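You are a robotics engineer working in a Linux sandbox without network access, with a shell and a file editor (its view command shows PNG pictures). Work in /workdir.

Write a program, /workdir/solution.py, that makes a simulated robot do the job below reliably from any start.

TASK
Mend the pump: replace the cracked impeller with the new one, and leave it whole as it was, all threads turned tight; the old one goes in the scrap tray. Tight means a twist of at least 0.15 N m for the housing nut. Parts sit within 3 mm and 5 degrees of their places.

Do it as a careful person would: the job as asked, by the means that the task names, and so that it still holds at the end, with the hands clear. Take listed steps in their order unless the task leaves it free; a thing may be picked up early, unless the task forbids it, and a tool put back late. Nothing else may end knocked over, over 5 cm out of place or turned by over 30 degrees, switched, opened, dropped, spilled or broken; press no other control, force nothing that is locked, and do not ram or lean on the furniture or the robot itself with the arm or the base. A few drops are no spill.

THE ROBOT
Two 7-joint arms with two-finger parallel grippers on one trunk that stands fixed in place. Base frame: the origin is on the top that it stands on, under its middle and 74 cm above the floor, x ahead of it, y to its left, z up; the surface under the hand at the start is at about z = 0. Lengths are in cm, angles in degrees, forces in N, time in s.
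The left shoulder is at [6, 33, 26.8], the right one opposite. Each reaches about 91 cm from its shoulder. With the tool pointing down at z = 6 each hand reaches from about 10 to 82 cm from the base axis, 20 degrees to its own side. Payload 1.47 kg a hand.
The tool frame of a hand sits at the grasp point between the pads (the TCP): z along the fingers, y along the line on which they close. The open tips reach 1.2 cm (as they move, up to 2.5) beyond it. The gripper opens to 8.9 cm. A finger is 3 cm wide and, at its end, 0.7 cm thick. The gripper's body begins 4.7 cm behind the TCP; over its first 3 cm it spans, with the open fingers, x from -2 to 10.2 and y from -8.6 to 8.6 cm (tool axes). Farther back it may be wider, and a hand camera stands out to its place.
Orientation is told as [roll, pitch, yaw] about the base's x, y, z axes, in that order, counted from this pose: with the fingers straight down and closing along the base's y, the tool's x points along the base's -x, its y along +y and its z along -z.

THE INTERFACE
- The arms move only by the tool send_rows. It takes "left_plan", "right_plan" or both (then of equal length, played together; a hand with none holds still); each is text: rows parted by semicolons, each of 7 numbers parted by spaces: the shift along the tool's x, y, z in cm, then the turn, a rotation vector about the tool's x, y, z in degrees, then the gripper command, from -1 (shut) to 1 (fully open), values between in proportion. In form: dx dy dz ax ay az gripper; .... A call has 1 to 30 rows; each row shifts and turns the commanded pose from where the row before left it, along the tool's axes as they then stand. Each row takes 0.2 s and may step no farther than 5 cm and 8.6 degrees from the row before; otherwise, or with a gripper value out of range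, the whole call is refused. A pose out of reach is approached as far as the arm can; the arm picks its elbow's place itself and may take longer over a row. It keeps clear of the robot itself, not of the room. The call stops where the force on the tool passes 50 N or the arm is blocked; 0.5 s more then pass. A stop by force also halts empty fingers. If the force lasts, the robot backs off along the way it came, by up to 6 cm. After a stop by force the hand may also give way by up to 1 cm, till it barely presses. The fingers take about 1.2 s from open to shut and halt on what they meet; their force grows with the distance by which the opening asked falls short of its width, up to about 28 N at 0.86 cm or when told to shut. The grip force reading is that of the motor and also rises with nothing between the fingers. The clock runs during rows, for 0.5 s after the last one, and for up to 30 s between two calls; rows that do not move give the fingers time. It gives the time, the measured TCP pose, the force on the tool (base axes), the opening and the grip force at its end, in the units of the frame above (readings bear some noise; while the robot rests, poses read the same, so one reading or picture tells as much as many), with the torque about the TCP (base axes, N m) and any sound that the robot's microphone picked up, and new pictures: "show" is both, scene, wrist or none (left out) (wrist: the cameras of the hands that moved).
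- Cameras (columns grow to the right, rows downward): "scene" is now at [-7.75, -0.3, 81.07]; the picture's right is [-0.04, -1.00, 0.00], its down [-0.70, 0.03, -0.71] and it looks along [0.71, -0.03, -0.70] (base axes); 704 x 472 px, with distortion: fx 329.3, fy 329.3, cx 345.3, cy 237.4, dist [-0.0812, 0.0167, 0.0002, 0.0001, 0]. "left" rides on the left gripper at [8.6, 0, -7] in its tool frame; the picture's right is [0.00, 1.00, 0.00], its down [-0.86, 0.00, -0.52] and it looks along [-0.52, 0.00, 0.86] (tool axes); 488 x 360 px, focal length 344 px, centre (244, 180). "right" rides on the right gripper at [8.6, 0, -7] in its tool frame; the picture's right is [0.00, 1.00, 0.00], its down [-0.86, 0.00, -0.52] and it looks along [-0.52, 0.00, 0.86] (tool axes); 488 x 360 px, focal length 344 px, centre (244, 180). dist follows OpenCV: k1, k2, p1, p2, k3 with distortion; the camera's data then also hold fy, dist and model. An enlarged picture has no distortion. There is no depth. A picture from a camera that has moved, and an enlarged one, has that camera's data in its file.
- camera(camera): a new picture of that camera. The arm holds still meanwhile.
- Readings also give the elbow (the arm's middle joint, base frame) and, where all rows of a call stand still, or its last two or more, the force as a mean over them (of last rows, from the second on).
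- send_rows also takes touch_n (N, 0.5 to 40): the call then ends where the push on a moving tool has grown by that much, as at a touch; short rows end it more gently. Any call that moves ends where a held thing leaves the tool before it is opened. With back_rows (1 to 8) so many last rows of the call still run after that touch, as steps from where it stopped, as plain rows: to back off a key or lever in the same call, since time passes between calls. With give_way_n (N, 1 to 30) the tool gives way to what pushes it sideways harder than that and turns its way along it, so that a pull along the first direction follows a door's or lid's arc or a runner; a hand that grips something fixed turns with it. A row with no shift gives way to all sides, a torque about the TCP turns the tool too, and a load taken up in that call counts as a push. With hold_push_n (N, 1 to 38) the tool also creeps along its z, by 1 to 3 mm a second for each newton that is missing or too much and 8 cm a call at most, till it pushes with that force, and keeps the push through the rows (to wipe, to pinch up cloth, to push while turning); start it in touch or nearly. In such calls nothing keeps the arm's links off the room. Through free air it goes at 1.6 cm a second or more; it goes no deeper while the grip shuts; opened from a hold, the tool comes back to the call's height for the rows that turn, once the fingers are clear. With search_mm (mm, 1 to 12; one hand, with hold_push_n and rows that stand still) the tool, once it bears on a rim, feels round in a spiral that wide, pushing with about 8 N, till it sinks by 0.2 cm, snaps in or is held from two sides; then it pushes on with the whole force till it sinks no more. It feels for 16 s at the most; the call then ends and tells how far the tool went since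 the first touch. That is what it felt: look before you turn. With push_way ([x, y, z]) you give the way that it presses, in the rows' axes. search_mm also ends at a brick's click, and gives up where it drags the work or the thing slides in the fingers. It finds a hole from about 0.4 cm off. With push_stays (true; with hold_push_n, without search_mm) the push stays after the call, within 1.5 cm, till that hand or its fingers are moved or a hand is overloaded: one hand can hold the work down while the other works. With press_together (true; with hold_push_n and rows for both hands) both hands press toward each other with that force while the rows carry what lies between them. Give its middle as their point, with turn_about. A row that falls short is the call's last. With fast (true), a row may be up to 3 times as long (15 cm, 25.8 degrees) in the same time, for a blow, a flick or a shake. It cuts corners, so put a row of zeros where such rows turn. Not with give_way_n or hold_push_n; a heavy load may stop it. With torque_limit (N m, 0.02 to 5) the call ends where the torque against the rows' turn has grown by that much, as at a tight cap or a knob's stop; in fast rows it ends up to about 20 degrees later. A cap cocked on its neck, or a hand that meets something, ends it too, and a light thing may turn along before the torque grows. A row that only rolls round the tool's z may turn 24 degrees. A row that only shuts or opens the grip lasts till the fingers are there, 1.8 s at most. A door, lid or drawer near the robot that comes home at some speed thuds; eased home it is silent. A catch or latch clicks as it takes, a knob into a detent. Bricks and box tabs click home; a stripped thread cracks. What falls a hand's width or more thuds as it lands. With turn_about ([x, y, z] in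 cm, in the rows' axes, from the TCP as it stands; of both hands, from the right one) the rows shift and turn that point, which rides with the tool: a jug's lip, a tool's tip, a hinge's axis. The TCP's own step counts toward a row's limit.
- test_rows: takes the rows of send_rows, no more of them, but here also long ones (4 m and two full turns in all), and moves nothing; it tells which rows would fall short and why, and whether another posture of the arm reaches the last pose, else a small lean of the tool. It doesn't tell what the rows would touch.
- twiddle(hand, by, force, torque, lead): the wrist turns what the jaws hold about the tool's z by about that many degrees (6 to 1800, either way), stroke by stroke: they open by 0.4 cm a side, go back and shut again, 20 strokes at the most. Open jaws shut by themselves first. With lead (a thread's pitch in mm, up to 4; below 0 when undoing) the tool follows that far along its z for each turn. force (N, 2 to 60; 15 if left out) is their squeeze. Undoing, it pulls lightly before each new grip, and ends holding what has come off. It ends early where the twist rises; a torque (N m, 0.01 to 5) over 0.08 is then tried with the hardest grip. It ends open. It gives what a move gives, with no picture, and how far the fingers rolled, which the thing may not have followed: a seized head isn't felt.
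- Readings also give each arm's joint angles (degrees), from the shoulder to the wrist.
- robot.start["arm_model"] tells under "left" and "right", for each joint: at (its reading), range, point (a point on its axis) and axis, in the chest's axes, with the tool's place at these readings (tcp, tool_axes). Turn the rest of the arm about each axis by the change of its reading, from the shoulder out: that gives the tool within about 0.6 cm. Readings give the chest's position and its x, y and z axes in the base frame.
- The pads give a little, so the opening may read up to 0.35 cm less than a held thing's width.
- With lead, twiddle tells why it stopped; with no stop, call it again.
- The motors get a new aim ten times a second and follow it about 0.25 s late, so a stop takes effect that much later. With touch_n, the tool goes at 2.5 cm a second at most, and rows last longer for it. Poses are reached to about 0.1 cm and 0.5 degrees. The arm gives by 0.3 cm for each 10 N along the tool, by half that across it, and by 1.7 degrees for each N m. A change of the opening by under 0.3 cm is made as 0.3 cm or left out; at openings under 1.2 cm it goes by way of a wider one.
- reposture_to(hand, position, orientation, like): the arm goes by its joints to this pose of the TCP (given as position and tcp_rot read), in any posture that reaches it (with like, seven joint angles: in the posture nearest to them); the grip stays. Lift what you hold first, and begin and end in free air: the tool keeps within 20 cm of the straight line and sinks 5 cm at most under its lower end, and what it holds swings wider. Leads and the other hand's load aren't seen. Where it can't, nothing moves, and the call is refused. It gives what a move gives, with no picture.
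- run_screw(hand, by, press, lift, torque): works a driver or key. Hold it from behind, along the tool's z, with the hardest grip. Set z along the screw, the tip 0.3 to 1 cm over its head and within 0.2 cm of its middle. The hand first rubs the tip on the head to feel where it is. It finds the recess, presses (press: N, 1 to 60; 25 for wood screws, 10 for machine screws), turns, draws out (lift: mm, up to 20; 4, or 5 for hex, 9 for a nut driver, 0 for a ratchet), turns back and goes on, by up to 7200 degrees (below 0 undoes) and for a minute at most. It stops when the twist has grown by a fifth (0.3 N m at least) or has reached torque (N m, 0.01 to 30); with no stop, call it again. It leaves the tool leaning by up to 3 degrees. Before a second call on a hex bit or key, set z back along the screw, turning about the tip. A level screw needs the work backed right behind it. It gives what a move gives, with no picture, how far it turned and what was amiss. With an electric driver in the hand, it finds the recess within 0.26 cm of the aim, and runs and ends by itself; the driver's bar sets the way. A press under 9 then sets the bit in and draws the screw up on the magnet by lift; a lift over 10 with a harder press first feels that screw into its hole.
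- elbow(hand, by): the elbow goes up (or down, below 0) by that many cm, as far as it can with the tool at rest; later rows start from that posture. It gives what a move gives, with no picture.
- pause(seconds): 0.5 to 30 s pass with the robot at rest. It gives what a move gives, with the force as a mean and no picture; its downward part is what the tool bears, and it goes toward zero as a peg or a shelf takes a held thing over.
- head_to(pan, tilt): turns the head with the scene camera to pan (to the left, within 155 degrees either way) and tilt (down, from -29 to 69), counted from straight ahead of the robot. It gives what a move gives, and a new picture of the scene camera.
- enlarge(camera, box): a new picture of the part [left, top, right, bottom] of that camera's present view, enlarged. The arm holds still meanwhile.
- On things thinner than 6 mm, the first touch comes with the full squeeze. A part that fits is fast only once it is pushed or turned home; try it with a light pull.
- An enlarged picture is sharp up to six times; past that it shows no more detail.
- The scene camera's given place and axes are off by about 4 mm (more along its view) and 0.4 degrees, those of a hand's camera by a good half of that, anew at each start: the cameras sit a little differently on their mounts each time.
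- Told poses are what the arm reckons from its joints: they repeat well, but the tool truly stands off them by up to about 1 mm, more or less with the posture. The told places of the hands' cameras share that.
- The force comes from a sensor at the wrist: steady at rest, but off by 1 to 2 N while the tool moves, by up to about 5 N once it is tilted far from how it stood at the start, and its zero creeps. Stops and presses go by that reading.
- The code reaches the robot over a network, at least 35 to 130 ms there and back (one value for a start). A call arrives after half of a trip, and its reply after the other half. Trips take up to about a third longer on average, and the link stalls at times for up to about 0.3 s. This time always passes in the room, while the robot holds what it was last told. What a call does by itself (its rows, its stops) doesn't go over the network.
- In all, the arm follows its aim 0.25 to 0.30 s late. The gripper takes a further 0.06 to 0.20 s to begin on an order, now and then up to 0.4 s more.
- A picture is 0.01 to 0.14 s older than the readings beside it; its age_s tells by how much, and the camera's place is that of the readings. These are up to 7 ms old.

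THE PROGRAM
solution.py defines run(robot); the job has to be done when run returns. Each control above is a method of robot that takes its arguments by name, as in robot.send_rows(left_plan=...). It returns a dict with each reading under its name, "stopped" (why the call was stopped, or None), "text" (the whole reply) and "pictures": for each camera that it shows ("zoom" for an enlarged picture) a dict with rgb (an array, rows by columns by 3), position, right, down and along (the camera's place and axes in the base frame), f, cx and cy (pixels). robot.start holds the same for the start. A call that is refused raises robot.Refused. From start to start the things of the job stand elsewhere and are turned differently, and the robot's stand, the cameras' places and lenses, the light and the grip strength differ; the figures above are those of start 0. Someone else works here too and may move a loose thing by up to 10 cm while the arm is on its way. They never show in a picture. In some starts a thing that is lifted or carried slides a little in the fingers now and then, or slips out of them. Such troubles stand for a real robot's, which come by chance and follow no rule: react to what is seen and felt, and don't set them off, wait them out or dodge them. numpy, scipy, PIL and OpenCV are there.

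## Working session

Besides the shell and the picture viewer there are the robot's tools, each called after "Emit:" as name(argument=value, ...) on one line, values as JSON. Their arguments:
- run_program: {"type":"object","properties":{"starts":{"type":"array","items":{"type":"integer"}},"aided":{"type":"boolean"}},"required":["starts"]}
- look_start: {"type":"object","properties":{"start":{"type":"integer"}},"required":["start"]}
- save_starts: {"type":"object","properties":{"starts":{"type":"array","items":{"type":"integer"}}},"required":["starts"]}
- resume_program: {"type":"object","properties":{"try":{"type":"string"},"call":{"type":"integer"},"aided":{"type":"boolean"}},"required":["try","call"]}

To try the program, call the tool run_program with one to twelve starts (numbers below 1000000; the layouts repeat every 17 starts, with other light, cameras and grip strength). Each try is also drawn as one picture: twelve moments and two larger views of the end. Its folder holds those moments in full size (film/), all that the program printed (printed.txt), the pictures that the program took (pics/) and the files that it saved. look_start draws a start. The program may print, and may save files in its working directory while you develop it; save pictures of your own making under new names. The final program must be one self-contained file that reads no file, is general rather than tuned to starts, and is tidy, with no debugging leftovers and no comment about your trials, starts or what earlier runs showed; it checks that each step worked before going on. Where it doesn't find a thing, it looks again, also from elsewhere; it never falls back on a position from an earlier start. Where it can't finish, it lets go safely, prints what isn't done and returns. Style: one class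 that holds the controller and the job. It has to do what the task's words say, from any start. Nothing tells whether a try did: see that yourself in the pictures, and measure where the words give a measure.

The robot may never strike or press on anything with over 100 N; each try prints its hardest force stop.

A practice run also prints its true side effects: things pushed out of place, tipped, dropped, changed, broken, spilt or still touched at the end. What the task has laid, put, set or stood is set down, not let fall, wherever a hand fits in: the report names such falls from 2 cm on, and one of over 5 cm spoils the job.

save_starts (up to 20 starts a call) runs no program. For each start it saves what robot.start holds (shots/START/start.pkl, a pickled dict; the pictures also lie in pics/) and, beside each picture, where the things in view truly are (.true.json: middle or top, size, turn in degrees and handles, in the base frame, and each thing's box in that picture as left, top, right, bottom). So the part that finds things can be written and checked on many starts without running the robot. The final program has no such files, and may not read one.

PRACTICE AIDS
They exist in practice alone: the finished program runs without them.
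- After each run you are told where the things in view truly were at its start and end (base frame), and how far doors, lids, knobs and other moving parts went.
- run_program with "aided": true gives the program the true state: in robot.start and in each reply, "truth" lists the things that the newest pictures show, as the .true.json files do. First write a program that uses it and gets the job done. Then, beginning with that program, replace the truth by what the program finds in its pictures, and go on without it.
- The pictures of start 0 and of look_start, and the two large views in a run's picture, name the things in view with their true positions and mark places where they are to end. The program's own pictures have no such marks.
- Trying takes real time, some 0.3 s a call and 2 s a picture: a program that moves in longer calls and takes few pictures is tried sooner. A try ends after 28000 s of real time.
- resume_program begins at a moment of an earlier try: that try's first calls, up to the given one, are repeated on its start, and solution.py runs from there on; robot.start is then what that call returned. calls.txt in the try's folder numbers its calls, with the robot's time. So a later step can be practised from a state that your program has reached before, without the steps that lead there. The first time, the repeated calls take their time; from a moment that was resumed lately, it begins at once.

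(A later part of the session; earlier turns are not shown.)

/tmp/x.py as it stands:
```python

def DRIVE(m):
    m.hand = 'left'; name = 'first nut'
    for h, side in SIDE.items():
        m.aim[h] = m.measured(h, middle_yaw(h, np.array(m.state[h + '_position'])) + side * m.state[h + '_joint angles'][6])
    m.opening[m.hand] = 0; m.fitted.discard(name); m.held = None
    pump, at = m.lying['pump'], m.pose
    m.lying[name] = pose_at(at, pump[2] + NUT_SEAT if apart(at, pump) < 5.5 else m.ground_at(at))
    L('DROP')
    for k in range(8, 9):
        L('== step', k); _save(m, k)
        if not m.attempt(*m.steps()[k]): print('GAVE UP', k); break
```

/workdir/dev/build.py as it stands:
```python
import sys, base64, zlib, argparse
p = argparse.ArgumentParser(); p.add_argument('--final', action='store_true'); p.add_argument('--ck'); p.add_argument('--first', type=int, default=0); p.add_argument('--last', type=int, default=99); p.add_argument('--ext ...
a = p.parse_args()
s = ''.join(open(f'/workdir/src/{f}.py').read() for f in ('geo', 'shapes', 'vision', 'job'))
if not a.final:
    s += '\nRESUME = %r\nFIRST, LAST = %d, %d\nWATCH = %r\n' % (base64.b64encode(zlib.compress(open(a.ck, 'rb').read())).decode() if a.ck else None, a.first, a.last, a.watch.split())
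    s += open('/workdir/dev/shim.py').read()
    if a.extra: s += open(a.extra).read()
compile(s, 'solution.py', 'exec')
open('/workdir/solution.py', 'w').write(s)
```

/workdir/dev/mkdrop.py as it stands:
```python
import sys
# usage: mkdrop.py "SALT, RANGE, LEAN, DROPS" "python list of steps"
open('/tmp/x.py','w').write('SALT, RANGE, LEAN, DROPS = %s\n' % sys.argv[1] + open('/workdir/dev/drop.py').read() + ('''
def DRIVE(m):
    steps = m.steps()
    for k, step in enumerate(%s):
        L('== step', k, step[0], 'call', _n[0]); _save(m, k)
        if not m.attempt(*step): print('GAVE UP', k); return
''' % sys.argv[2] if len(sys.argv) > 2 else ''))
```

```bash
cd /workdir && cat runs/040_start305/printed.txt; python3 dev/mkdrop.py "21,(1,30),(0,14),{'first nut':[1],'second nut':[1],'third nut':[1]}" "steps[:4]" && python3 dev/build.py --extra /tmp/x.py && grep -n "NUTS =" src/*.py; cat dev/shim.py
```

```text
end 932.0
src/shapes.py:69:NUTS = ['first nut', 'second nut', 'third nut']


# ================= development shim (not part of the final program)
import pickle, traceback, os, time, sys
np.set_printoptions(precision=2, suppress=True, linewidth=200)
_log = open('log.txt', 'w'); _n = [0]; _pic = [0]; _seen = set()
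def L(*a):
    _log.write(' '.join(str(np.round(x, 3)) if isinstance(x, (float, np.floating)) else str(x) for x in a) + '\n'); _log.flush()
class Spy:
    def __init__(s, robot): s.r = robot; s.start = robot.start; s.Refused = robot.Refused; s.m = None; s.truth = robot.start.get('truth')
    def __getattr__(s, name):
        def f(**k):
            r = getattr(s.r, name)(**k); _n[0] += 1
            if r.get('truth') and name in ('enlarge', 'camera'):
                t = r['truth']; t = t['things'] if isinstance(t, dict) else t
                now = ['%s %s t%s y%s' % (x['name'], x['centre'], x.get('tilt'), x.get('yaw')) for x in t if 'centre' in x]
                new = [x for x in now if x not in _seen]; _seen.update(new)
                if new: L('    TRUTH', '; '.join(new))
            if name in ('enlarge', 'camera'): return r
            h = k.get('hand') or ('left' if 'left_plan' in k else 'right')
            skip = ('left_', 'right_', 'chest', 'head', 'clock', 'right joints', 'left joints', 'stops so far')
            extra = [l.replace('the force on the tool changed by as much as was asked; the commanded pose now lies on the row', 'TOUCH|').split('|')[0][:200] for l in r['text'].split('\n') if l and not l.startswith(skip)]
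            if name == 'test_rows':
                if 'short' in r['text']: L('   test', extra)
                return r
            o = {a: b for a, b in k.items() if 'plan' not in a and a != 'hand'}
            L('  ', _n[0], name[:4], r['clock'], h[0], r[h+'_position'], r[h+'_tcp_rot'], 'F', r[h+'_wrist_force'], 'Tz', r[h+'_wrist_torque'][2], 'w', r[h+'_width'], 'j7', r[h+'_joint angles'][6], ('foot %.2f' % (compose(pose_of(np.array(r[h+'_position']), Rotation.from_euler('xyz', r[h+'_tcp_rot'], degrees=True).as_matrix()), s.m.grasp)[2] - s.m.seat_pose(s.m.held)[2])) if s.m and s.m.held else '', o or '', extra or '')
            return r
        return f
def _wrap(name, show=False):
    f = getattr(PumpMender, name)
    def g(self, *a, **k):
        L('>', name, *[x for x in a if isinstance(x, (str, float, int))])
        r = f(self, *a, **k)
        if name == 'see_held': L('    grasp', self.grasp)
        if name == 'calibrate': L('    mount', self.mount[self.hand])
        if name == 'foot_height': L('    foot', float(r))
        if name == 'choose': L('    goal', r, 'cost', float(self.cost(r, a[1])) if r is not None else '')
        if name in ('roll_range', 'feel_twist', 'see_fitted'): L('    ->', name, np.array(r))
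        return r
    setattr(PumpMender, name, g)
for _name in vars(PumpMender).copy():
    if _name in 'see_held calibrate choose put_on see_pump find pick_up set_down let_go survey roll_range feel_twist ease see_fitted look_round inspect check_seated press_home run_down unscrew pull_off'.split() + WATCH: _wrap(_name)
_match = PumpMender.match
def _m(self, view, name, guesses, radius, *a, **k):
    t = time.time(); pose, q = _match(self, view, name, guesses, radius, *a, **k); guess = guesses[0]
    _pic[0] += 1
    L('    match', _pic[0], name, 'r', radius, pose, 'q %.2f' % q, 'moved', pose[:3]-guess[:3], '%.1fs' % (time.time()-t), 'n', len(guesses))
    keep = {a: b for a, b in view.items() if a not in ('image', 'rgb')}
    keep['jpg'] = cv2.imencode('.jpg', view['rgb'], [1, 97])[1]
    with open('fits.pkl', 'ab') as f: pickle.dump(dict(n=_pic[0], view=keep, name=name, shape=self.shape_of(name), guess=guess, pose=pose, q=q, radius=radius, grasp=self.grasp, held=self.held, lying=dict(self.lying), fitted=set(self.fitted), count=len(guesses), hand=self.measured(self.hand) if self.hand else None), f)
    return pose, q
PumpMender.match = _m
def _save(m, k):
    d = {a: b for a, b in vars(m).items() if a not in ('robot', 'state', 'scene', 'grid')}
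    d['lens'] = {h: ({a: b for a, b in v.items() if a not in ('image', 'rgb')}, p) for h, (v, p) in m.lens.items()}
    for a in ('board_room', 'free_room'):
        if d[a] is not None: d[a] = np.packbits(d[a] > 0)
    pickle.dump(d, open('ck%02d.pkl' % k, 'wb'))
def run(robot):
    spy = Spy(robot)
    if RESUME:
        import base64, zlib
        m = PumpMender.__new__(PumpMender); vars(m).update(pickle.loads(zlib.decompress(base64.b64decode(RESUME))))
        m.robot, m.state, m.grid, m.scene = spy, dict(robot.start), ground(MAP_MIDDLE, BOARD_TOP, MAP_HALF, CELL), None
        for v, _ in m.lens.values(): v['rgb'] = np.zeros((360, 488, 3), np.uint8)
        n = len(m.grid)
        for a in ('board_room', 'free_room'): k = np.unpackbits(getattr(m, a))[:n*n].reshape(n, n) > 0; setattr(m, a, room_within(k) - room_within(~k) * (a == 'board_room'))
    else:
        m = PumpMender(spy)
    spy.m = m; vars(m).setdefault('snags', []); vars(m).setdefault('failures', 0)
    try:
        DRIVE(m)
    except Exception as e:
        L('EXC', traceback.format_exc()); print('EXC', repr(e), traceback.format_exc()[-300:] if not isinstance(e, (RuntimeError, LookupError)) or isinstance(e, (KeyError, IndexError)) else '')
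    print('end', m.state['clock'])
_print = print
def print(*a):
    _print(*a); L('PRINT', *a)
    e = sys.exc_info()[1]
    if isinstance(e, (KeyError, IndexError)): _print(traceback.format_exc()[-500:])
def DRIVE(m):
    for k, step in enumerate(m.steps()):
        if k < FIRST: continue
        if k > LAST: break
        L('== step', k, step[0], 'call', _n[0], 'clock', m.state['clock']); _save(m, k)
        if not m.attempt(*step): print('GAVE UP', k); break
```

Emit:
run_program(starts=[126,127,128,129,130,131,132,133,134,135,136,137], aided=true)

```text
start 126: the program ran to its end; ended at 672 s after 434 calls; force stops 0; side effects: none; picture: runs/041_start126/film.png
truly, at the start (base frame, cm): impeller middle [13.6, 6.1, 2.0], turned 27.0 degrees; pump housing middle [27.2, -5.0, 9.9], turned -90.0 degrees; housing nut middle [30.6, -5.0, 11.5], turned -90.0 degrees; housing nut middle [23.7, -1.0, 11.5], turned -90.0 degrees; housing nut middle [23.7, -9.0, 11.5], turned -90.0 degrees; scrap tray top [34.0, 16.5, 1.3], turned -90.0 degrees; water pump leaflet middle [54.8, 21.0, 13.3], turned -90.0 degrees; scrap tray middle [34.0, 16.5, 2.3], turned -90.0 degrees; water pump body middle [26.0, -5.0, 6.4], turned -90.0 degrees; water pump kit board middle [28.0, -5.0, 0.5], turned -90.0 degrees; striped t-shirt middle [56.9, -18.0, 3.9], its own corners (two of the hem, then the upper outer ends) [[64.9, -18.4, 0.6], [57.3, -20.3, 0.5], [55.2, -8.2, 0.5], [62.9, -25.3, 0.7]], the middle of its top edge [47.8, -12.7, 0.5], 17% lying open; white washing basket middle [57.7, -17.0, 4.5], turned -90.0 degrees
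truly, at the end (base frame, cm): impeller middle [13.6, 6.1, 2.0], turned 27.0 degrees; pump housing middle [27.2, -5.0, 9.9], turned -90.0 degrees; housing nut middle [38.0, -12.0, 2.0], turned -176.0 degrees; housing nut middle [38.2, -5.0, 1.9], turned 171.0 degrees; housing nut middle [22.0, 9.1, 1.9], turned -126.0 degrees; scrap tray top [34.0, 16.5, 1.3], turned -90.0 degrees; water pump body middle [26.0, -5.0, 6.4], turned -90.0 degrees; scrap tray middle [34.0, 16.5, 2.3], turned -90.0 degrees; water pump kit board middle [28.0, -5.0, 0.5], turned -90.0 degrees; water pump leaflet middle [54.8, 21.0, 13.3], turned -90.0 degrees; striped t-shirt middle [56.9, -18.0, 3.9], its own corners (two of the hem, then the upper outer ends) [[64.9, -18.4, 0.6], [57.3, -20.3, 0.5], [55.2, -8.2, 0.5], [62.9, -25.3, 0.7]], the middle of its top edge [47.8, -12.7, 0.5], 17% lying open; white washing basket middle [57.7, -17.0, 4.5], turned -90.0 degrees
To take off the first nut: the first nut slipped out of the fingers.
To take off the first nut: the first nut is not where it was seen.
To take off the first nut: the first nut is on its seat.
To take off the first nut: the first nut was missed by the fingers.
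To take off the first nut: the first nut is on its seat.
To take off the first nut: the first nut was missed by the fingers.
To take off the first nut: the first nut is on its seat.
To take off the first nut: the first nut was missed by the fingers.
To take off the second nut: the second nut slipped out of the fingers.
To take off the second nut: the second nut is not where it was seen.
end 671.8

start 127: the program ran to its end; ended at 427 s after 270 calls; force stops 0; side effects: none; picture: runs/041_start127/film.png
truly, at the start (base frame, cm): impeller middle [69.6, 11.6, 2.0], turned -144.0 degrees; pump housing middle [60.0, -2.2, 9.9], turned -180.0 degrees; housing nut middle [60.0, -5.6, 11.5], turned -180.0 degrees; housing nut middle [64.0, 1.3, 11.5], turned -180.0 degrees; housing nut middle [56.0, 1.3, 11.5], turned -180.0 degrees; scrap tray top [81.5, -9.0, 1.3], turned -180.0 degrees; striped t-shirt middle [47.0, -31.8, 3.9], its own corners (two of the hem, then the upper outer ends) [[46.5, -39.9, 0.6], [44.7, -32.3, 0.5], [56.8, -30.2, 0.5], [39.7, -37.9, 0.7]], the middle of its top edge [52.3, -22.8, 0.5], 17% lying open; white washing basket middle [48.0, -32.7, 4.5], turned 180.0 degrees; water pump body middle [60.0, -1.0, 6.4], turned -180.0 degrees; water pump kit board middle [60.0, -3.0, 0.5], turned -180.0 degrees
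truly, at the end (base frame, cm): impeller middle [69.6, 11.6, 2.0], turned -143.0 degrees; pump housing middle [60.1, -2.1, 9.9], turned -180.0 degrees; housing nut middle [59.9, -12.8, 1.9], turned -8.0 degrees; housing nut middle [46.0, -1.1, 1.9], turned -3.0 degrees; housing nut middle [67.9, -13.1, 1.9], turned -123.0 degrees; scrap tray top [81.5, -9.0, 1.3], turned -180.0 degrees; water pump kit board middle [60.0, -3.0, 0.5], turned -180.0 degrees; water pump body middle [60.1, -1.0, 6.4], turned -180.0 degrees; scrap tray middle [81.5, -9.0, 2.3], turned -180.0 degrees; water pump leaflet middle [88.2, -30.6, 13.3], turned 179.0 degrees; striped t-shirt middle [47.0, -31.8, 3.9], its own corners (two of the hem, then the upper outer ends) [[46.5, -39.9, 0.6], [44.7, -32.3, 0.5], [56.8, -30.2, 0.5], [39.7, -37.9, 0.7]], the middle of its top edge [52.3, -22.8, 0.5], 17% lying open; white washing basket middle [48.0, -32.7, 4.5], turned 180.0 degrees
To take off the first nut: the first nut slipped out of the fingers.
end 426.9

start 128: the program ran to its end; ended at 527 s after 321 calls; force stops 0; side effects: none; picture: runs/041_start128/film.png
truly, at the start (base frame, cm): impeller middle [26.0, 14.8, 2.0], turned 132.0 degrees; pump housing middle [32.2, -5.0, 9.9], turned -90.0 degrees; housing nut middle [35.6, -5.0, 11.5], turned -90.0 degrees; housing nut middle [28.7, -1.0, 11.5], turned -90.0 degrees; housing nut middle [28.7, -9.0, 11.5], turned -90.0 degrees; scrap tray top [39.0, 16.5, 1.3], turned -90.0 degrees; water pump body middle [31.0, -5.0, 6.4], turned -90.0 degrees; water pump kit board middle [33.0, -5.0, 0.5], turned -90.0 degrees; scrap tray middle [39.0, 16.5, 2.3], turned -90.0 degrees; striped t-shirt middle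 [61.9, -18.0, 3.9], its own corners (two of the hem, then the upper outer ends) [[69.9, -18.4, 0.6], [62.3, -20.3, 0.5], [60.2, -8.2, 0.5], [67.9, -25.3, 0.7]], the middle of its top edge [52.8, -12.7, 0.5], 17% lying open; water pump leaflet middle [60.0, 21.1, 13.3], turned -91.0 degrees; white washing basket middle [62.7, -17.0, 4.5], turned -90.0 degrees
truly, at the end (base frame, cm): impeller middle [26.0, 14.8, 2.0], turned 132.0 degrees; pump housing middle [32.1, -5.0, 9.9], turned -90.0 degrees; housing nut middle [43.9, -5.1, 1.9], turned -125.0 degrees; housing nut middle [32.0, -19.1, 1.9], turned -66.0 degrees; housing nut middle [43.6, -13.9, 2.0], turned 150.0 degrees; scrap tray top [39.0, 16.5, 1.3], turned -90.0 degrees; water pump kit board middle [33.0, -5.0, 0.5], turned -90.0 degrees; water pump body middle [31.0, -5.0, 6.4], turned -90.0 degrees; striped t-shirt middle [61.7, -18.0, 3.8], its own corners (two of the hem, then the upper outer ends) [[69.9, -18.4, 0.6], [62.3, -20.3, 0.5], [60.2, -8.1, 0.5], [67.9, -25.3, 0.7]], the middle of its top edge [52.8, -12.7, 0.5], 17% lying open; white washing basket middle [62.7, -17.0, 4.5], turned -90.0 degrees; scrap tray middle [39.0, 16.5, 2.3], turned -90.0 degrees; water pump leaflet middle [60.0, 21.1, 13.3], turned -91.0 degrees
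To take off the third nut: the third nut slipped out of the fingers.
To take off the third nut: the third nut is not where it was seen.
To take off the third nut: the third nut is not where it was seen.
To take off the third nut: the third nut is not where it was seen.
To take off the third nut: the third nut is not where it was seen.
To take off the third nut: the third nut is not where it was seen.
To take off the third nut: the third nut is not where it was seen.
end 527.2

start 129: the program ran to its end; ended at 778 s after 527 calls; force stops 0; side effects: none; picture: runs/041_start129/film.png
truly, at the start (base frame, cm): impeller middle [16.1, -3.9, 1.6], turned 147.0 degrees; pump housing middle [32.2, -15.0, 9.9], turned -90.0 degrees; housing nut middle [35.6, -15.0, 11.5], turned -90.0 degrees; housing nut middle [28.7, -11.0, 11.5], turned -90.0 degrees; housing nut middle [28.7, -19.0, 11.5], turned -90.0 degrees; scrap tray top [35.4, 3.2, 1.3], turned -86.0 degrees; water pump leaflet middle [60.2, 15.3, 13.3], turned -91.0 degrees; scrap tray middle [35.4, 3.2, 2.3], turned -86.0 degrees; water pump body middle [31.0, -15.0, 6.4], turned -90.0 degrees; water pump kit board middle [33.0, -15.0, 0.5], turned -90.0 degrees; striped t-shirt middle [61.9, -28.0, 3.9], its own corners (two of the hem, then the upper outer ends) [[69.9, -28.4, 0.6], [62.3, -30.3, 0.5], [60.2, -18.2, 0.5], [67.9, -35.3, 0.7]], the middle of its top edge [52.8, -22.7, 0.5], 17% lying open; white washing basket middle [62.7, -27.0, 4.5], turned -90.0 degrees
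truly, at the end (base frame, cm): impeller middle [16.1, -3.9, 1.6], turned 148.0 degrees; pump housing middle [32.3, -14.9, 9.9], turned -90.0 degrees; housing nut middle [44.1, -15.1, 1.9], turned -99.0 degrees; housing nut middle [30.1, -29.0, 1.9], turned -137.0 degrees; housing nut middle [21.8, -29.2, 1.9], turned 156.0 degrees; scrap tray top [35.4, 3.2, 1.3], turned -86.0 degrees; water pump body middle [31.1, -14.9, 6.4], turned -90.0 degrees; water pump kit board middle [33.0, -15.0, 0.5], turned -90.0 degrees; scrap tray middle [35.4, 3.2, 2.3], turned -86.0 degrees; striped t-shirt middle [61.9, -28.0, 3.9], its own corners (two of the hem, then the upper outer ends) [[69.9, -28.4, 0.6], [62.3, -30.3, 0.5], [60.2, -18.2, 0.5], [67.9, -35.3, 0.7]], the middle of its top edge [52.8, -22.7, 0.5], 17% lying open; white washing basket middle [62.7, -27.0, 4.5], turned -90.0 degrees
To take off the second nut: the second nut slipped out of the fingers.
To take off the second nut: the second nut is on its seat.
To take off the third nut: the third nut slipped out of the fingers.
To take off the third nut: the third nut is not where it was seen.
To take off the third nut: the third nut is not where it was seen.
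To take off the third nut: the third nut is not where it was seen.
To take off the third nut: the third nut is not where it was seen.
To take off the third nut: the third nut is not where it was seen.
To take off the third nut: the third nut is not where it was seen.
To take off the third nut: the third nut is not where it was seen.
To take off the third nut: the place for the third nut is not as it was seen.
end 778.4

start 130: the program ran to its end; ended at 634 s after 400 calls; force stops 0; side effects: none; picture: runs/041_start130/film.png
truly, at the start (base frame, cm): impeller middle [69.4, 13.9, 1.6], turned 109.0 degrees; pump housing middle [60.0, -2.2, 9.9], turned -180.0 degrees; housing nut middle [60.0, -5.6, 11.5], turned -180.0 degrees; housing nut middle [64.0, 1.3, 11.5], turned -180.0 degrees; housing nut middle [56.0, 1.3, 11.5], turned -180.0 degrees; scrap tray top [81.5, -9.0, 1.3], turned 180.0 degrees; striped t-shirt middle [47.0, -31.8, 3.9], its own corners (two of the hem, then the upper outer ends) [[46.5, -39.9, 0.6], [44.7, -32.3, 0.5], [56.8, -30.2, 0.5], [39.7, -37.9, 0.7]], the middle of its top edge [52.3, -22.8, 0.5], 17% lying open; water pump body middle [60.0, -1.0, 6.4], turned 180.0 degrees; white washing basket middle [48.0, -32.7, 4.5], turned 180.0 degrees; water pump kit board middle [60.0, -3.0, 0.5], turned 180.0 degrees
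truly, at the end (base frame, cm): impeller middle [69.4, 14.0, 1.6], turned 110.0 degrees; pump housing middle [60.0, -2.1, 9.9], turned -180.0 degrees; housing nut middle [46.2, -1.1, 1.9], turned -4.0 degrees; housing nut middle [60.1, -13.1, 1.9], turned -12.0 degrees; housing nut middle [62.6, -5.1, 4.1], turned -77.0 degrees; scrap tray top [81.5, -9.0, 1.3], turned -180.0 degrees; blue enamel mug middle [33.4, -79.8, 16.0], turned -30.0 degrees; egg middle [55.0, -77.0, 14.1], turned 20.0 degrees; striped t-shirt middle [47.0, -31.8, 3.9], its own corners (two of the hem, then the upper outer ends) [[46.5, -39.9, 0.6], [44.7, -32.3, 0.5], [56.8, -30.2, 0.5], [39.7, -37.9, 0.7]], the middle of its top edge [52.3, -22.8, 0.5], 17% lying open; white washing basket middle [48.0, -32.7, 4.5], turned 180.0 degrees
To take off the second nut: the second nut slipped out of the fingers.
To take off the third nut: the third nut slipped out of the fingers.
To take off the third nut: no hand finds a way to the third nut.
To take off the third nut: no hand finds a way to the third nut.
To take off the third nut: no hand finds a way to the third nut.
To take off the third nut: no hand finds a way to the third nut.
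To take off the third nut: no hand finds a way to the third nut.
To take off the third nut: no hand finds a way to the third nut.
To take off the third nut: no hand finds a way to the third nut.
To take off the third nut: no hand finds a way to the third nut.
To take off the third nut: no hand finds a way to the third nut.
To take off the third nut: no hand finds a way to the third nut.
To take off the third nut: no hand finds a way to the third nut.
GAVE UP 3
end 634.2

start 131: the program ran to its end; ended at 450 s after 271 calls; force stops 0; side effects: none; picture: runs/041_start131/film.png
truly, at the start (base frame, cm): impeller middle [26.6, 11.8, 2.0], turned -128.0 degrees; pump housing middle [32.2, -5.0, 9.9], turned -90.0 degrees; housing nut middle [35.6, -5.0, 11.5], turned -90.0 degrees; housing nut middle [28.7, -1.0, 11.5], turned -90.0 degrees; housing nut middle [28.7, -9.0, 11.5], turned -90.0 degrees; scrap tray top [39.0, 16.5, 1.3], turned -90.0 degrees; water pump body middle [31.0, -5.0, 6.4], turned -90.0 degrees; scrap tray middle [39.0, 16.5, 2.3], turned -90.0 degrees; water pump kit board middle [33.0, -5.0, 0.5], turned -90.0 degrees; water pump leaflet middle [60.9, 22.0, 13.3], turned -92.0 degrees; striped t-shirt middle [61.8, -18.0, 3.9], its own corners (two of the hem, then the upper outer ends) [[69.9, -18.5, 0.6], [62.3, -20.3, 0.5], [60.2, -8.2, 0.5], [67.9, -25.3, 0.7]], the middle of its top edge [52.8, -12.7, 0.5], 17% lying open; white washing basket middle [62.7, -17.0, 4.5], turned -90.0 degrees
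truly, at the end (base frame, cm): impeller middle [26.6, 11.8, 2.0], turned -129.0 degrees; pump housing middle [32.2, -5.0, 9.9], turned -90.0 degrees; housing nut middle [44.0, -4.9, 1.9], turned 1.0 degrees; housing nut middle [32.0, -18.9, 1.9], turned 146.0 degrees; housing nut middle [44.0, -12.8, 1.9], turned -28.0 degrees; scrap tray top [39.0, 16.5, 1.3], turned -90.0 degrees; water pump kit board middle [33.0, -5.0, 0.5], turned -90.0 degrees; water pump body middle [31.0, -5.0, 6.4], turned -90.0 degrees; striped t-shirt middle [61.8, -18.0, 3.9], its own corners (two of the hem, then the upper outer ends) [[69.9, -18.5, 0.6], [62.3, -20.3, 0.5], [60.2, -8.2, 0.5], [67.9, -25.3, 0.7]], the middle of its top edge [52.8, -12.7, 0.5], 17% lying open; white washing basket middle [62.7, -17.0, 4.5], turned -90.0 degrees; scrap tray middle [39.0, 16.5, 2.3], turned -90.0 degrees; water pump leaflet middle [60.9, 22.0, 13.3], turned -92.0 degrees
To take off the second nut: the second nut slipped out of the fingers.
end 450.4

start 132: the program ran to its end; ended at 412 s after 256 calls; force stops 0; side effects: none; picture: runs/041_start132/film.png
truly, at the start (base frame, cm): impeller middle [12.7, 6.5, 1.1], turned -49.0 degrees; pump housing middle [32.2, -10.0, 9.9], turned -90.0 degrees; housing nut middle [35.6, -10.0, 11.5], turned -90.0 degrees; housing nut middle [28.7, -6.0, 11.5], turned -90.0 degrees; housing nut middle [28.7, -14.0, 11.5], turned -90.0 degrees; scrap tray top [39.0, 11.5, 1.3], turned -90.0 degrees; water pump body middle [31.0, -10.0, 6.4], turned -90.0 degrees; water pump kit board middle [33.0, -10.0, 0.5], turned -90.0 degrees; striped t-shirt middle [61.9, -23.0, 3.9], its own corners (two of the hem, then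 the upper outer ends) [[69.9, -23.4, 0.6], [62.3, -25.3, 0.5], [60.2, -13.2, 0.5], [67.9, -30.3, 0.7]], the middle of its top edge [52.8, -17.7, 0.5], 17% lying open; scrap tray middle [39.0, 11.5, 2.3], turned -90.0 degrees; white washing basket middle [62.7, -22.0, 4.5], turned -90.0 degrees; water pump leaflet middle [59.6, 23.7, 13.3], turned -90.0 degrees
truly, at the end (base frame, cm): impeller middle [12.7, 6.5, 1.1], turned -49.0 degrees; pump housing middle [32.3, -10.0, 9.9], turned -90.0 degrees; housing nut middle [44.1, -5.1, 1.9], turned -15.0 degrees; housing nut middle [44.1, -12.9, 1.9], turned 85.0 degrees; housing nut middle [32.1, -25.0, 1.9], turned -64.0 degrees; scrap tray top [39.0, 11.5, 1.3], turned -90.0 degrees; water pump body middle [31.1, -10.0, 6.4], turned -90.0 degrees; water pump kit board middle [33.0, -10.0, 0.5], turned -90.0 degrees; striped t-shirt middle [61.9, -23.0, 3.9], its own corners (two of the hem, then the upper outer ends) [[69.9, -23.4, 0.6], [62.3, -25.3, 0.5], [60.2, -13.2, 0.5], [67.9, -30.3, 0.7]], the middle of its top edge [52.8, -17.7, 0.5], 17% lying open; white washing basket middle [62.7, -22.0, 4.5], turned -90.0 degrees; scrap tray middle [39.0, 11.5, 2.3], turned -90.0 degrees
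To take off the first nut: the first nut slipped out of the fingers.
end 412.2

start 133: the program ran to its end; ended at 803 s after 502 calls; force stops 0; side effects: scrap tray tipped; scrap tray is still touched; picture: runs/041_start133/film.png
truly, at the start (base frame, cm): impeller middle [9.4, 0.4, 1.1], turned 82.0 degrees; pump housing middle [27.2, -10.0, 9.9], turned -90.0 degrees; housing nut middle [30.6, -10.0, 11.5], turned -90.0 degrees; housing nut middle [23.7, -6.0, 11.5], turned -90.0 degrees; housing nut middle [23.7, -14.0, 11.5], turned -90.0 degrees; scrap tray top [29.9, 8.5, 1.3], turned 57.0 degrees; scrap tray middle [29.9, 8.5, 2.3], turned 57.0 degrees; striped t-shirt middle [56.9, -23.0, 3.9], its own corners (two of the hem, then the upper outer ends) [[64.9, -23.4, 0.6], [57.3, -25.3, 0.5], [55.2, -13.2, 0.5], [62.9, -30.3, 0.7]], the middle of its top edge [47.8, -17.7, 0.5], 17% lying open; water pump body middle [26.0, -10.0, 6.4], turned -90.0 degrees; white washing basket middle [57.7, -22.0, 4.5], turned -90.0 degrees; water pump kit board middle [28.0, -10.0, 0.5], turned -90.0 degrees; water pump leaflet middle [55.5, 20.2, 13.3], turned -88.0 degrees
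truly, at the end (base frame, cm): impeller middle [9.4, 0.4, 1.1], turned 82.0 degrees; pump housing middle [27.2, -10.0, 9.9], turned -90.0 degrees; housing nut middle [38.1, -15.1, 1.9], turned -71.0 degrees; housing nut middle [37.9, -0.9, 1.9], turned 24.0 degrees; housing nut middle [26.0, -25.2, 1.9], turned -61.0 degrees; scrap tray top [16.9, -29.5, 5.4], turned 117.0 degrees; scrap tray middle [17.6, -29.2, 6.0], turned 117.0 degrees; water pump body middle [26.0, -10.0, 6.4], turned -90.0 degrees; water pump kit board middle [28.0, -10.0, 0.5], turned -90.0 degrees; striped t-shirt middle [56.9, -23.0, 3.9], its own corners (two of the hem, then the upper outer ends) [[64.9, -23.4, 0.6], [57.3, -25.3, 0.5], [55.2, -13.2, 0.5], [62.9, -30.3, 0.7]], the middle of its top edge [47.8, -17.7, 0.5], 17% lying open; white washing basket middle [57.7, -22.0, 4.5], turned -90.0 degrees
To take off the first nut: the first nut slipped out of the fingers.
To take off the second nut: the second nut slipped out of the fingers.
To take off the second nut: the second nut was missed by the fingers.
To take off the second nut: the second nut was missed by the fingers.
To take off the second nut: the second nut slipped out of the fingers.
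end 802.7

start 134: the program ran to its end; ended at 459 s after 274 calls; force stops 0; side effects: none; picture: runs/041_start134/film.png
truly, at the start (base frame, cm): impeller middle [74.8, 12.5, 1.9], turned -73.0 degrees; pump housing middle [60.0, -2.2, 9.9], turned -180.0 degrees; housing nut middle [60.0, -5.6, 11.5], turned -180.0 degrees; housing nut middle [64.0, 1.3, 11.5], turned -180.0 degrees; housing nut middle [56.0, 1.3, 11.5], turned -180.0 degrees; scrap tray top [81.5, -9.0, 1.3], turned 180.0 degrees; striped t-shirt middle [47.0, -31.8, 3.9], its own corners (two of the hem, then the upper outer ends) [[46.5, -39.9, 0.6], [44.7, -32.3, 0.5], [56.8, -30.2, 0.5], [39.7, -37.9, 0.7]], the middle of its top edge [52.3, -22.8, 0.5], 17% lying open; white washing basket middle [48.0, -32.7, 4.5], turned 180.0 degrees; water pump body middle [60.0, -1.0, 6.4], turned 180.0 degrees; water pump kit board middle [60.0, -3.0, 0.5], turned 180.0 degrees
truly, at the end (base frame, cm): impeller middle [74.9, 12.6, 1.9], turned -71.0 degrees; pump housing middle [60.1, -2.1, 9.9], turned -180.0 degrees; housing nut middle [46.0, -1.0, 1.9], turned -4.0 degrees; housing nut middle [46.8, -9.4, 2.0], turned -115.0 degrees; housing nut middle [60.0, -13.0, 1.9], turned -39.0 degrees; scrap tray top [81.5, -9.0, 1.3], turned -180.0 degrees; water pump kit board middle [60.0, -3.0, 0.5], turned -180.0 degrees; water pump body middle [60.1, -1.0, 6.4], turned -180.0 degrees; scrap tray middle [81.5, -9.0, 2.3], turned -180.0 degrees; striped t-shirt middle [47.0, -31.8, 3.9], its own corners (two of the hem, then the upper outer ends) [[46.5, -39.9, 0.6], [44.7, -32.3, 0.5], [56.8, -30.2, 0.5], [39.7, -37.9, 0.7]], the middle of its top edge [52.3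, -22.8, 0.5], 17% lying open; white washing basket middle [48.0, -32.7, 4.5], turned 180.0 degrees; water pump leaflet middle [87.7, -30.8, 13.3], turned -178.0 degrees
To take off the second nut: the second nut slipped out of the fingers.
end 459.2

start 135: the program ran to its end; ended at 627 s after 474 calls; force stops 0; side effects: none; picture: runs/041_start135/film.png
truly, at the start (base frame, cm): impeller middle [22.3, -1.0, 2.0], turned 17.0 degrees; pump housing middle [27.2, -15.0, 9.9], turned -90.0 degrees; housing nut middle [30.6, -15.0, 11.5], turned -90.0 degrees; housing nut middle [23.7, -11.0, 11.5], turned -90.0 degrees; housing nut middle [23.7, -19.0, 11.5], turned -90.0 degrees; scrap tray top [34.0, 6.5, 1.3], turned -90.0 degrees; water pump leaflet middle [54.8, 13.0, 13.3], turned -89.0 degrees; scrap tray middle [34.0, 6.5, 2.3], turned -90.0 degrees; water pump body middle [26.0, -15.0, 6.4], turned -90.0 degrees; water pump kit board middle [28.0, -15.0, 0.5], turned -90.0 degrees; striped t-shirt middle [56.9, -28.0, 3.9], its own corners (two of the hem, then the upper outer ends) [[64.9, -28.4, 0.6], [57.3, -30.3, 0.5], [55.2, -18.2, 0.5], [62.9, -35.3, 0.7]], the middle of its top edge [47.8, -22.7, 0.5], 17% lying open; white washing basket middle [57.7, -27.0, 4.5], turned -90.0 degrees
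truly, at the end (base frame, cm): impeller middle [22.3, -1.0, 2.0], turned 17.0 degrees; pump housing middle [27.2, -15.1, 9.9], turned -91.0 degrees; housing nut middle [37.8, -21.4, 2.0], turned 157.0 degrees; housing nut middle [15.8, 4.9, 2.0], turned 64.0 degrees; housing nut middle [37.8, -12.8, 1.9], turned 21.0 degrees; scrap tray top [34.0, 6.5, 1.3], turned -90.0 degrees; water pump kit board middle [28.0, -15.0, 0.5], turned -90.0 degrees; water pump body middle [26.0, -15.1, 6.4], turned -90.0 degrees; scrap tray middle [34.0, 6.5, 2.3], turned -90.0 degrees; water pump leaflet middle [54.8, 13.0, 13.3], turned -89.0 degrees; striped t-shirt middle [56.9, -28.0, 3.9], its own corners (two of the hem, then the upper outer ends) [[64.9, -28.4, 0.6], [57.3, -30.3, 0.5], [55.2, -18.2, 0.5], [62.9, -35.3, 0.7]], the middle of its top edge [47.8, -22.7, 0.5], 17% lying open; white washing basket middle [57.7, -27.0, 4.5], turned -90.0 degrees
To take off the first nut: the first nut slipped out of the fingers.
To take off the second nut: the second nut slipped out of the fingers.
To take off the second nut: the second nut slipped out of the fingers.
To take off the second nut: the second nut slipped out of the fingers.
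To take off the third nut: the third nut slipped out of the fingers.
To take off the third nut: the left hand finds no place for the third nut.
end 626.5

start 136: the program ran to its end; ended at 665 s after 412 calls; force stops 0; side effects: none; picture: runs/041_start136/film.png
truly, at the start (base frame, cm): impeller middle [75.0, 12.6, 1.9], turned -99.0 degrees; pump housing middle [60.0, -2.2, 9.9], turned -180.0 degrees; housing nut middle [60.0, -5.6, 11.5], turned -180.0 degrees; housing nut middle [64.0, 1.3, 11.5], turned -180.0 degrees; housing nut middle [56.0, 1.3, 11.5], turned -180.0 degrees; scrap tray top [81.5, -9.0, 1.3], turned 180.0 degrees; striped t-shirt middle [47.0, -31.8, 3.9], its own corners (two of the hem, then the upper outer ends) [[46.5, -39.9, 0.6], [44.7, -32.3, 0.5], [56.8, -30.2, 0.5], [39.7, -37.9, 0.7]], the middle of its top edge [52.3, -22.8, 0.5], 17% lying open; white washing basket middle [48.0, -32.7, 4.5], turned 180.0 degrees; water pump body middle [60.0, -1.0, 6.4], turned 180.0 degrees; water pump kit board middle [60.0, -3.0, 0.5], turned 180.0 degrees
truly, at the end (base frame, cm): impeller middle [75.0, 12.7, 1.8], turned -99.0 degrees; pump housing middle [60.1, -2.1, 9.9], turned -179.0 degrees; housing nut middle [45.1, -0.4, 2.0], turned -119.0 degrees; housing nut middle [46.8, -9.5, 2.0], turned -114.0 degrees; housing nut middle [66.1, -12.9, 1.9], turned -19.0 degrees; scrap tray top [81.5, -9.0, 1.3], turned 180.0 degrees; water pump kit board middle [60.0, -3.0, 0.5], turned 180.0 degrees; water pump body middle [60.0, -1.0, 6.4], turned -180.0 degrees; scrap tray middle [81.5, -9.0, 2.3], turned 180.0 degrees; striped t-shirt middle [48.1, -32.1, 3.9], its own corners (two of the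 hem, then the upper outer ends) [[47.5, -40.1, 0.6], [45.8, -32.5, 0.5], [57.9, -30.5, 0.5], [40.7, -38.0, 0.7]], the middle of its top edge [53.5, -23.1, 0.5], 17% lying open; white washing basket middle [49.1, -32.9, 4.5], turned 179.0 degrees; water pump leaflet middle [94.1, -29.6, 13.3], turned 179.0 degrees
To take off the first nut: the first nut slipped out of the fingers.
To take off the second nut: the second nut slipped out of the fingers.
To take off the second nut: the second nut was missed by the fingers.
To take off the second nut: the second nut was missed by the fingers.
To take off the third nut: the third nut slipped out of the fingers.
end 665.4

start 137: the program ran to its end; ended at 227 s after 439 calls; force stops 0; side effects: none; picture: runs/041_start137/film.png
truly, at the start (base frame, cm): impeller middle [73.8, 11.4, 2.0], turned 71.0 degrees; pump housing middle [60.0, -2.2, 9.9], turned -180.0 degrees; housing nut middle [60.0, -5.6, 11.5], turned -180.0 degrees; housing nut middle [64.0, 1.3, 11.5], turned -180.0 degrees; housing nut middle [56.0, 1.3, 11.5], turned -180.0 degrees; scrap tray top [81.5, -9.0, 1.3], turned -180.0 degrees; striped t-shirt middle [47.0, -31.8, 3.9], its own corners (two of the hem, then the upper outer ends) [[46.5, -39.9, 0.6], [44.7, -32.3, 0.5], [56.8, -30.2, 0.5], [39.7, -37.9, 0.7]], the middle of its top edge [52.3, -22.8, 0.5], 17% lying open; white washing basket middle [48.0, -32.7, 4.5], turned 180.0 degrees; water pump body middle [60.0, -1.0, 6.4], turned -180.0 degrees; water pump kit board middle [60.0, -3.0, 0.5], turned -180.0 degrees
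truly, at the end (base frame, cm): impeller middle [73.8, 11.4, 2.0], turned 71.0 degrees; pump housing middle [60.0, -2.1, 9.9], turned -180.0 degrees; housing nut middle [46.0, 5.1, 2.0], turned 90.0 degrees; housing nut middle [64.0, 1.3, 11.5], turned -180.0 degrees; housing nut middle [56.0, 1.3, 11.5], turned -180.0 degrees; water pump body middle [60.0, -1.0, 6.4], turned -180.0 degrees; water pump kit board middle [60.0, -3.0, 0.5], turned -180.0 degrees; striped t-shirt middle [47.0, -31.8, 3.9], its own corners (two of the hem, then the upper outer ends) [[46.5, -39.9, 0.6], [44.7, -32.3, 0.5], [56.8, -30.2, 0.5], [39.7, -37.9, 0.7]], the middle of its top edge [52.3, -22.8, 0.5], 17% lying open; white washing basket middle [48.0, -32.7, 4.5], turned 180.0 degrees; scrap tray middle [81.5, -9.0, 2.3], turned -180.0 degrees
To take off the first nut: the first nut slipped out of the fingers.
To take off the second nut: the right hand finds no way to the pump.
To take off the second nut: the right hand finds no way to the pump.
To take off the second nut: the right hand finds no way to the pump.
To take off the second nut: the right hand finds no way to the pump.
To take off the second nut: the right hand finds no way to the pump.
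To take off the second nut: the right hand finds no way to the pump.
To take off the second nut: the right hand finds no way to the pump.
To take off the second nut: the right hand finds no way to the pump.
To take off the second nut: the right hand finds no way to the pump.
To take off the second nut: the right hand finds no way to the pump.
To take off the second nut: the right hand finds no way to the pump.
To take off the second nut: the right hand finds no way to the pump.
GAVE UP 2
end 207.6
```

```bash
cd /workdir && grep -n "== step\|PRINT\|DROP" runs/041_start137/log.txt | head; grep -v "TRUTH" runs/041_start137/log.txt | awk '/DROP/{f=1} f' | cut -c1-230 | grep -v "^   test" | sed -n 1,90p
```

```text
1:== step 0 find the kit call 0
24:== step 1 take off the first nut call 27
95:DROP first nut [60.52 -5.76 15.94 -8.11 -3.74 -7.96]
100:PRINT To take off the first nut: the first nut slipped out of the fingers.
161:== step 2 take off the second nut call 140
188:PRINT To take off the second nut: the right hand finds no way to the pump.
215:PRINT To take off the second nut: the right hand finds no way to the pump.
242:PRINT To take off the second nut: the right hand finds no way to the pump.
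269:PRINT To take off the second nut: the right hand finds no way to the pump.
296:PRINT To take off the second nut: the right hand finds no way to the pump.
DROP first nut [60.52 -5.76 15.94 -8.11 -3.74 -7.96]
   92 send 136.6 r [60.06, -5.57, 19.1] [-2.6, -8.4, -7.9] F [-0.6, 0.5, -0.4] Tz 0.0 w 3.4 j7 -107.0   ['heard: thud']
   93 send 138.0 r [60.06, -5.57, 19.1] [-2.6, -8.4, -7.9] F [-0.5, 0.6, -0.5] Tz 0.0 w 0.0 j7 -107.0   
   95 send 138.8 r [60.06, -5.57, 19.1] [-2.6, -8.4, -7.9] F [-0.5, 0.6, -0.3] Tz 0.0 w 0.0 j7 -107.0 foot 5.37  
PRINT To take off the first nut: the first nut slipped out of the fingers.
> pick_up first nut
> find first nut
> choose pump -153.101 0.0
    goal [  60.04   -5.58   13.7  -209.98    0.      0.  ] cost 0.0
> see_pump -209.983
   99 send 145.4 r [57.49, 0.51, 22.07] [0.0, 0.0, 150.0] F [-0.2, 0.6, 0.1] Tz 0.01 w 0.0 j7 90.2   
    match 12 pump r 2 [ 60.06  -0.95   0.9  -90.06   0.     0.  ] q 0.95 moved [0.01 0.04 0.  ] 0.3s n 1
> see_fitted first nut
    match 13 first nut r 0.6 [ 59.83  -5.08   8.35 -91.56   9.49   3.17] q 0.45 moved [-0.22  0.47 -2.25] 0.2s n 4
    -> see_fitted None
> inspect first nut 3
> choose first nut
    goal [  60.51   -5.75   25.6  -270.      0.      0.  ] cost 0.0
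   104 send 150.5 r [60.49, -5.74, 25.59] [0.0, 0.1, 90.1] F [-0.3, 0.6, 0.0] Tz 0.0 w 8.87 j7 139.8   
    match 14 first nut r 3 [60.51 -5.75 10.6  -8.11  0.    0.  ] q 0.00 moved [0. 0. 0.] 0.0s n 1
    match 15 first nut r 3 [60.01 -4.9   7.52 87.27  0.    0.  ] q 0.64 moved [-0.5  -3.14  6.6 ] 3.3s n 170
> inspect first nut 3 -270.0
> choose first nut
    goal [  60.51   -5.75   25.6  -150.      0.      0.  ] cost 0.0
   108 send 158.2 r [60.47, -5.75, 25.61] [0.0, 0.0, -150.1] F [-0.4, 0.6, 0.1] Tz 0.0 w 8.87 j7 24.7   
    match 16 first nut r 3 [60.51 -5.75 10.6  -8.11  0.    0.  ] q 0.00 moved [0. 0. 0.] 0.0s n 1
    match 17 first nut r 3 [ 59.4   -7.85   4.   304.1  -74.52 -50.46] q 0.57 moved [ 2.34 -0.11  3.08] 3.4s n 170
> look_round first nut
   111 send 163.2 r [60.1, -0.97, 27.96] [-0.2, -0.1, -139.3] F [-0.4, 0.6, 0.0] Tz 0.0 w 8.87 j7 14.2   
    match 18 first nut r 2.6 [ 71.17 -22.6    0.     4.78   0.     0.  ] q 0.47 moved [ 0.15 -1.35  0.  ] 0.1s n 1
    match 19 first nut r 2.6 [ 71.99 -22.75   2.   364.73   7.43 -89.69] q 0.62 moved [ 0.97 -1.52  1.98] 1.4s n 68
    match 20 first nut r 2.6 [ 70.03 -10.74   0.9    3.49   0.     0.  ] q 0.85 moved [-0.03  0.55  0.  ] 0.0s n 1
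    match 21 first nut r 2.6 [70.02 -9.84  2.   89.52 90.   -0.76] q 0.98 moved [-0.04  1.44  1.08] 0.5s n 34
    match 22 first nut r 2.6 [58.   -8.9   0.9  -0.43  0.    0.  ] q 0.41 moved [0.55 0.68 0.  ] 0.0s n 1
    match 23 first nut r 2.6 [ 58.72  -5.77   8.21 390.04  32.04 -55.4 ] q 0.68 moved [1.25 3.79 7.29] 3.4s n 170
> inspect first nut 2
> choose first nut
    goal [  66.61  -11.08   15.52 -180.      5.1   -14.11] cost 1.5
   118 send 170.8 r [65.33, -11.43, 20.02] [-5.3, 14.2, 179.6] F [-1.3, 0.7, -0.3] Tz -0.04 w 8.87 j7 55.5   
   119 send 173.6 r [66.62, -11.08, 15.55] [-5.2, 14.1, 179.4] F [-1.3, 0.8, 0.0] Tz -0.04 w 8.87 j7 56.3  {'touch_n': 12} 
    match 24 first nut r 2 [70.07 -9.86  2.   91.01 89.99  1.58] q 0.93 moved [ 0.05 -0.02  0.  ] 0.0s n 1
> choose first nut
    goal [  70.09  -11.16    3.79 -165.      0.      0.  ] cost 0.426
   123 send 175.7 r [70.02, -11.11, 19.99] [-0.5, 2.8, -164.8] F [-0.6, 0.8, 0.1] Tz 0.02 w 4.2 j7 26.8   
   124 send 180.9 r [70.08, -11.21, 9.31] [-0.2, 0.2, -165.1] F [-0.4, 0.7, 0.1] Tz 0.0 w 4.2 j7 28.9  {'touch_n': 12} 
    match 25 first nut r 1 [70.05 -9.87  2.   92.82 89.89  4.42] q 0.98 moved [-0.02 -0.01  0.  ] 0.0s n 1
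   127 send 182.5 r [70.04, -11.15, 7.79] [0.3, 0.0, -165.0] F [-0.6, 0.7, 0.1] Tz 0.0 w 4.2 j7 29.3  {'touch_n': 12} 
   128 send 184.6 r [70.04, -11.12, 4.1] [0.0, -0.4, -165.0] F [-0.3, 0.7, 0.2] Tz 0.0 w 4.2 j7 29.4  {'touch_n': 6} 
   129 send 185.4 r [70.05, -11.14, 3.78] [0.0, -0.4, -165.1] F [-0.3, 0.6, 0.2] Tz 0.01 w 4.2 j7 29.4  {'touch_n': 6} 
   130 send 186.8 r [70.05, -11.13, 3.8] [0.0, -0.4, -165.1] F [-0.3, 0.9, 0.3] Tz 0.0 w 1.92 j7 29.4   
   131 send 187.9 r [70.11, -11.18, 6.8] [0.0, -0.4, -165.1] F [-0.4, 0.6, -0.3] Tz 0.0 w 1.92 j7 28.9 foot -5.60  
> set_down
> see_held
    match 26 first nut r 0.8 [ 70.42 -11.1    5.    92.82  89.89   4.42] q 0.00 moved [0. 0. 0.] 0.1s n 3
    grasp [ -0.34   0.    -1.8  258.31 -88.09  18.86]
> choose first nut
    goal [  46.     5.     3.8 -270.     0.     0. ] cost 0.0
   135 send 194.2 r [46.09, 5.0, 20.01] [0.5, -0.2, 90.0] F [-0.3, 0.7, -0.4] Tz 0.0 w 1.92 j7 161.8 foot 7.61  
   136 send 199.3 r [46.0, 5.06, 9.32] [0.0, -0.1, 90.1] F [-0.5, 0.6, -0.3] Tz 0.01 w 1.92 j7 166.6 foot -3.08 {'touch_n': 12} 
   137 send 201.9 r [45.96, 5.01, 4.8] [0.0, 0.0, 90.1] F [-0.5, 0.6, -0.4] Tz 0.0 w 1.92 j7 168.4 foot -7.60 {'touch_n': 2.5} 
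   138 send 205.2 r [46.0, 5.07, 3.79] [0.0, -0.1, 90.1] F [-0.5, 0.5, 0.5] Tz 0.0 w 1.92 j7 168.8 foot -8.61 {'touch_n': 2} ['stopped in row 14 (right hand): TOUCH']
> let_go 3.37
   139 send 206.4 r [46.0, 5.07, 3.79] [0.0, -0.1, 90.1] F [-0.4, 0.6, 0.2] Tz 0.0 w 3.37 j7 168.8   
   140 send 207.6 r [46.03, 5.0, 8.34] [0.0, -0.1, 90.1] F [-0.6, 0.7, -0.1] Tz 0.0 w 3.37 j7 166.8   
== step 2 take off the second nut call 140
> choose pump -149.383 0.0
    goal None cost 
PRINT To take off the second nut: the right hand finds no way to the pump.
> choose pump -149.383 0.0
    goal None cost 
PRINT To take off the second nut: the right hand finds no way to the pump.
> choose pump -149.383 0.0
    goal None cost 
PRINT To take off the second nut: the right hand finds no way to the pump.
> choose pump -149.383 0.0
    goal None cost 
PRINT To take off the second nut: the right hand finds no way to the pump.
> choose pump -149.383 0.0
    goal None cost 
PRINT To take off the second nut: the right hand finds no way to the pump.
> choose pump -149.383 0.0
    goal None cost 
PRINT To take off the second nut: the right hand finds no way to the pump.
> choose pump -149.383 0.0
    goal None cost 
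PRINT To take off the second nut: the right hand finds no way to the pump.
> choose pump -149.383 0.0
    goal None cost 
PRINT To take off the second nut: the right hand finds no way to the pump.
> choose pump -149.383 0.0
```

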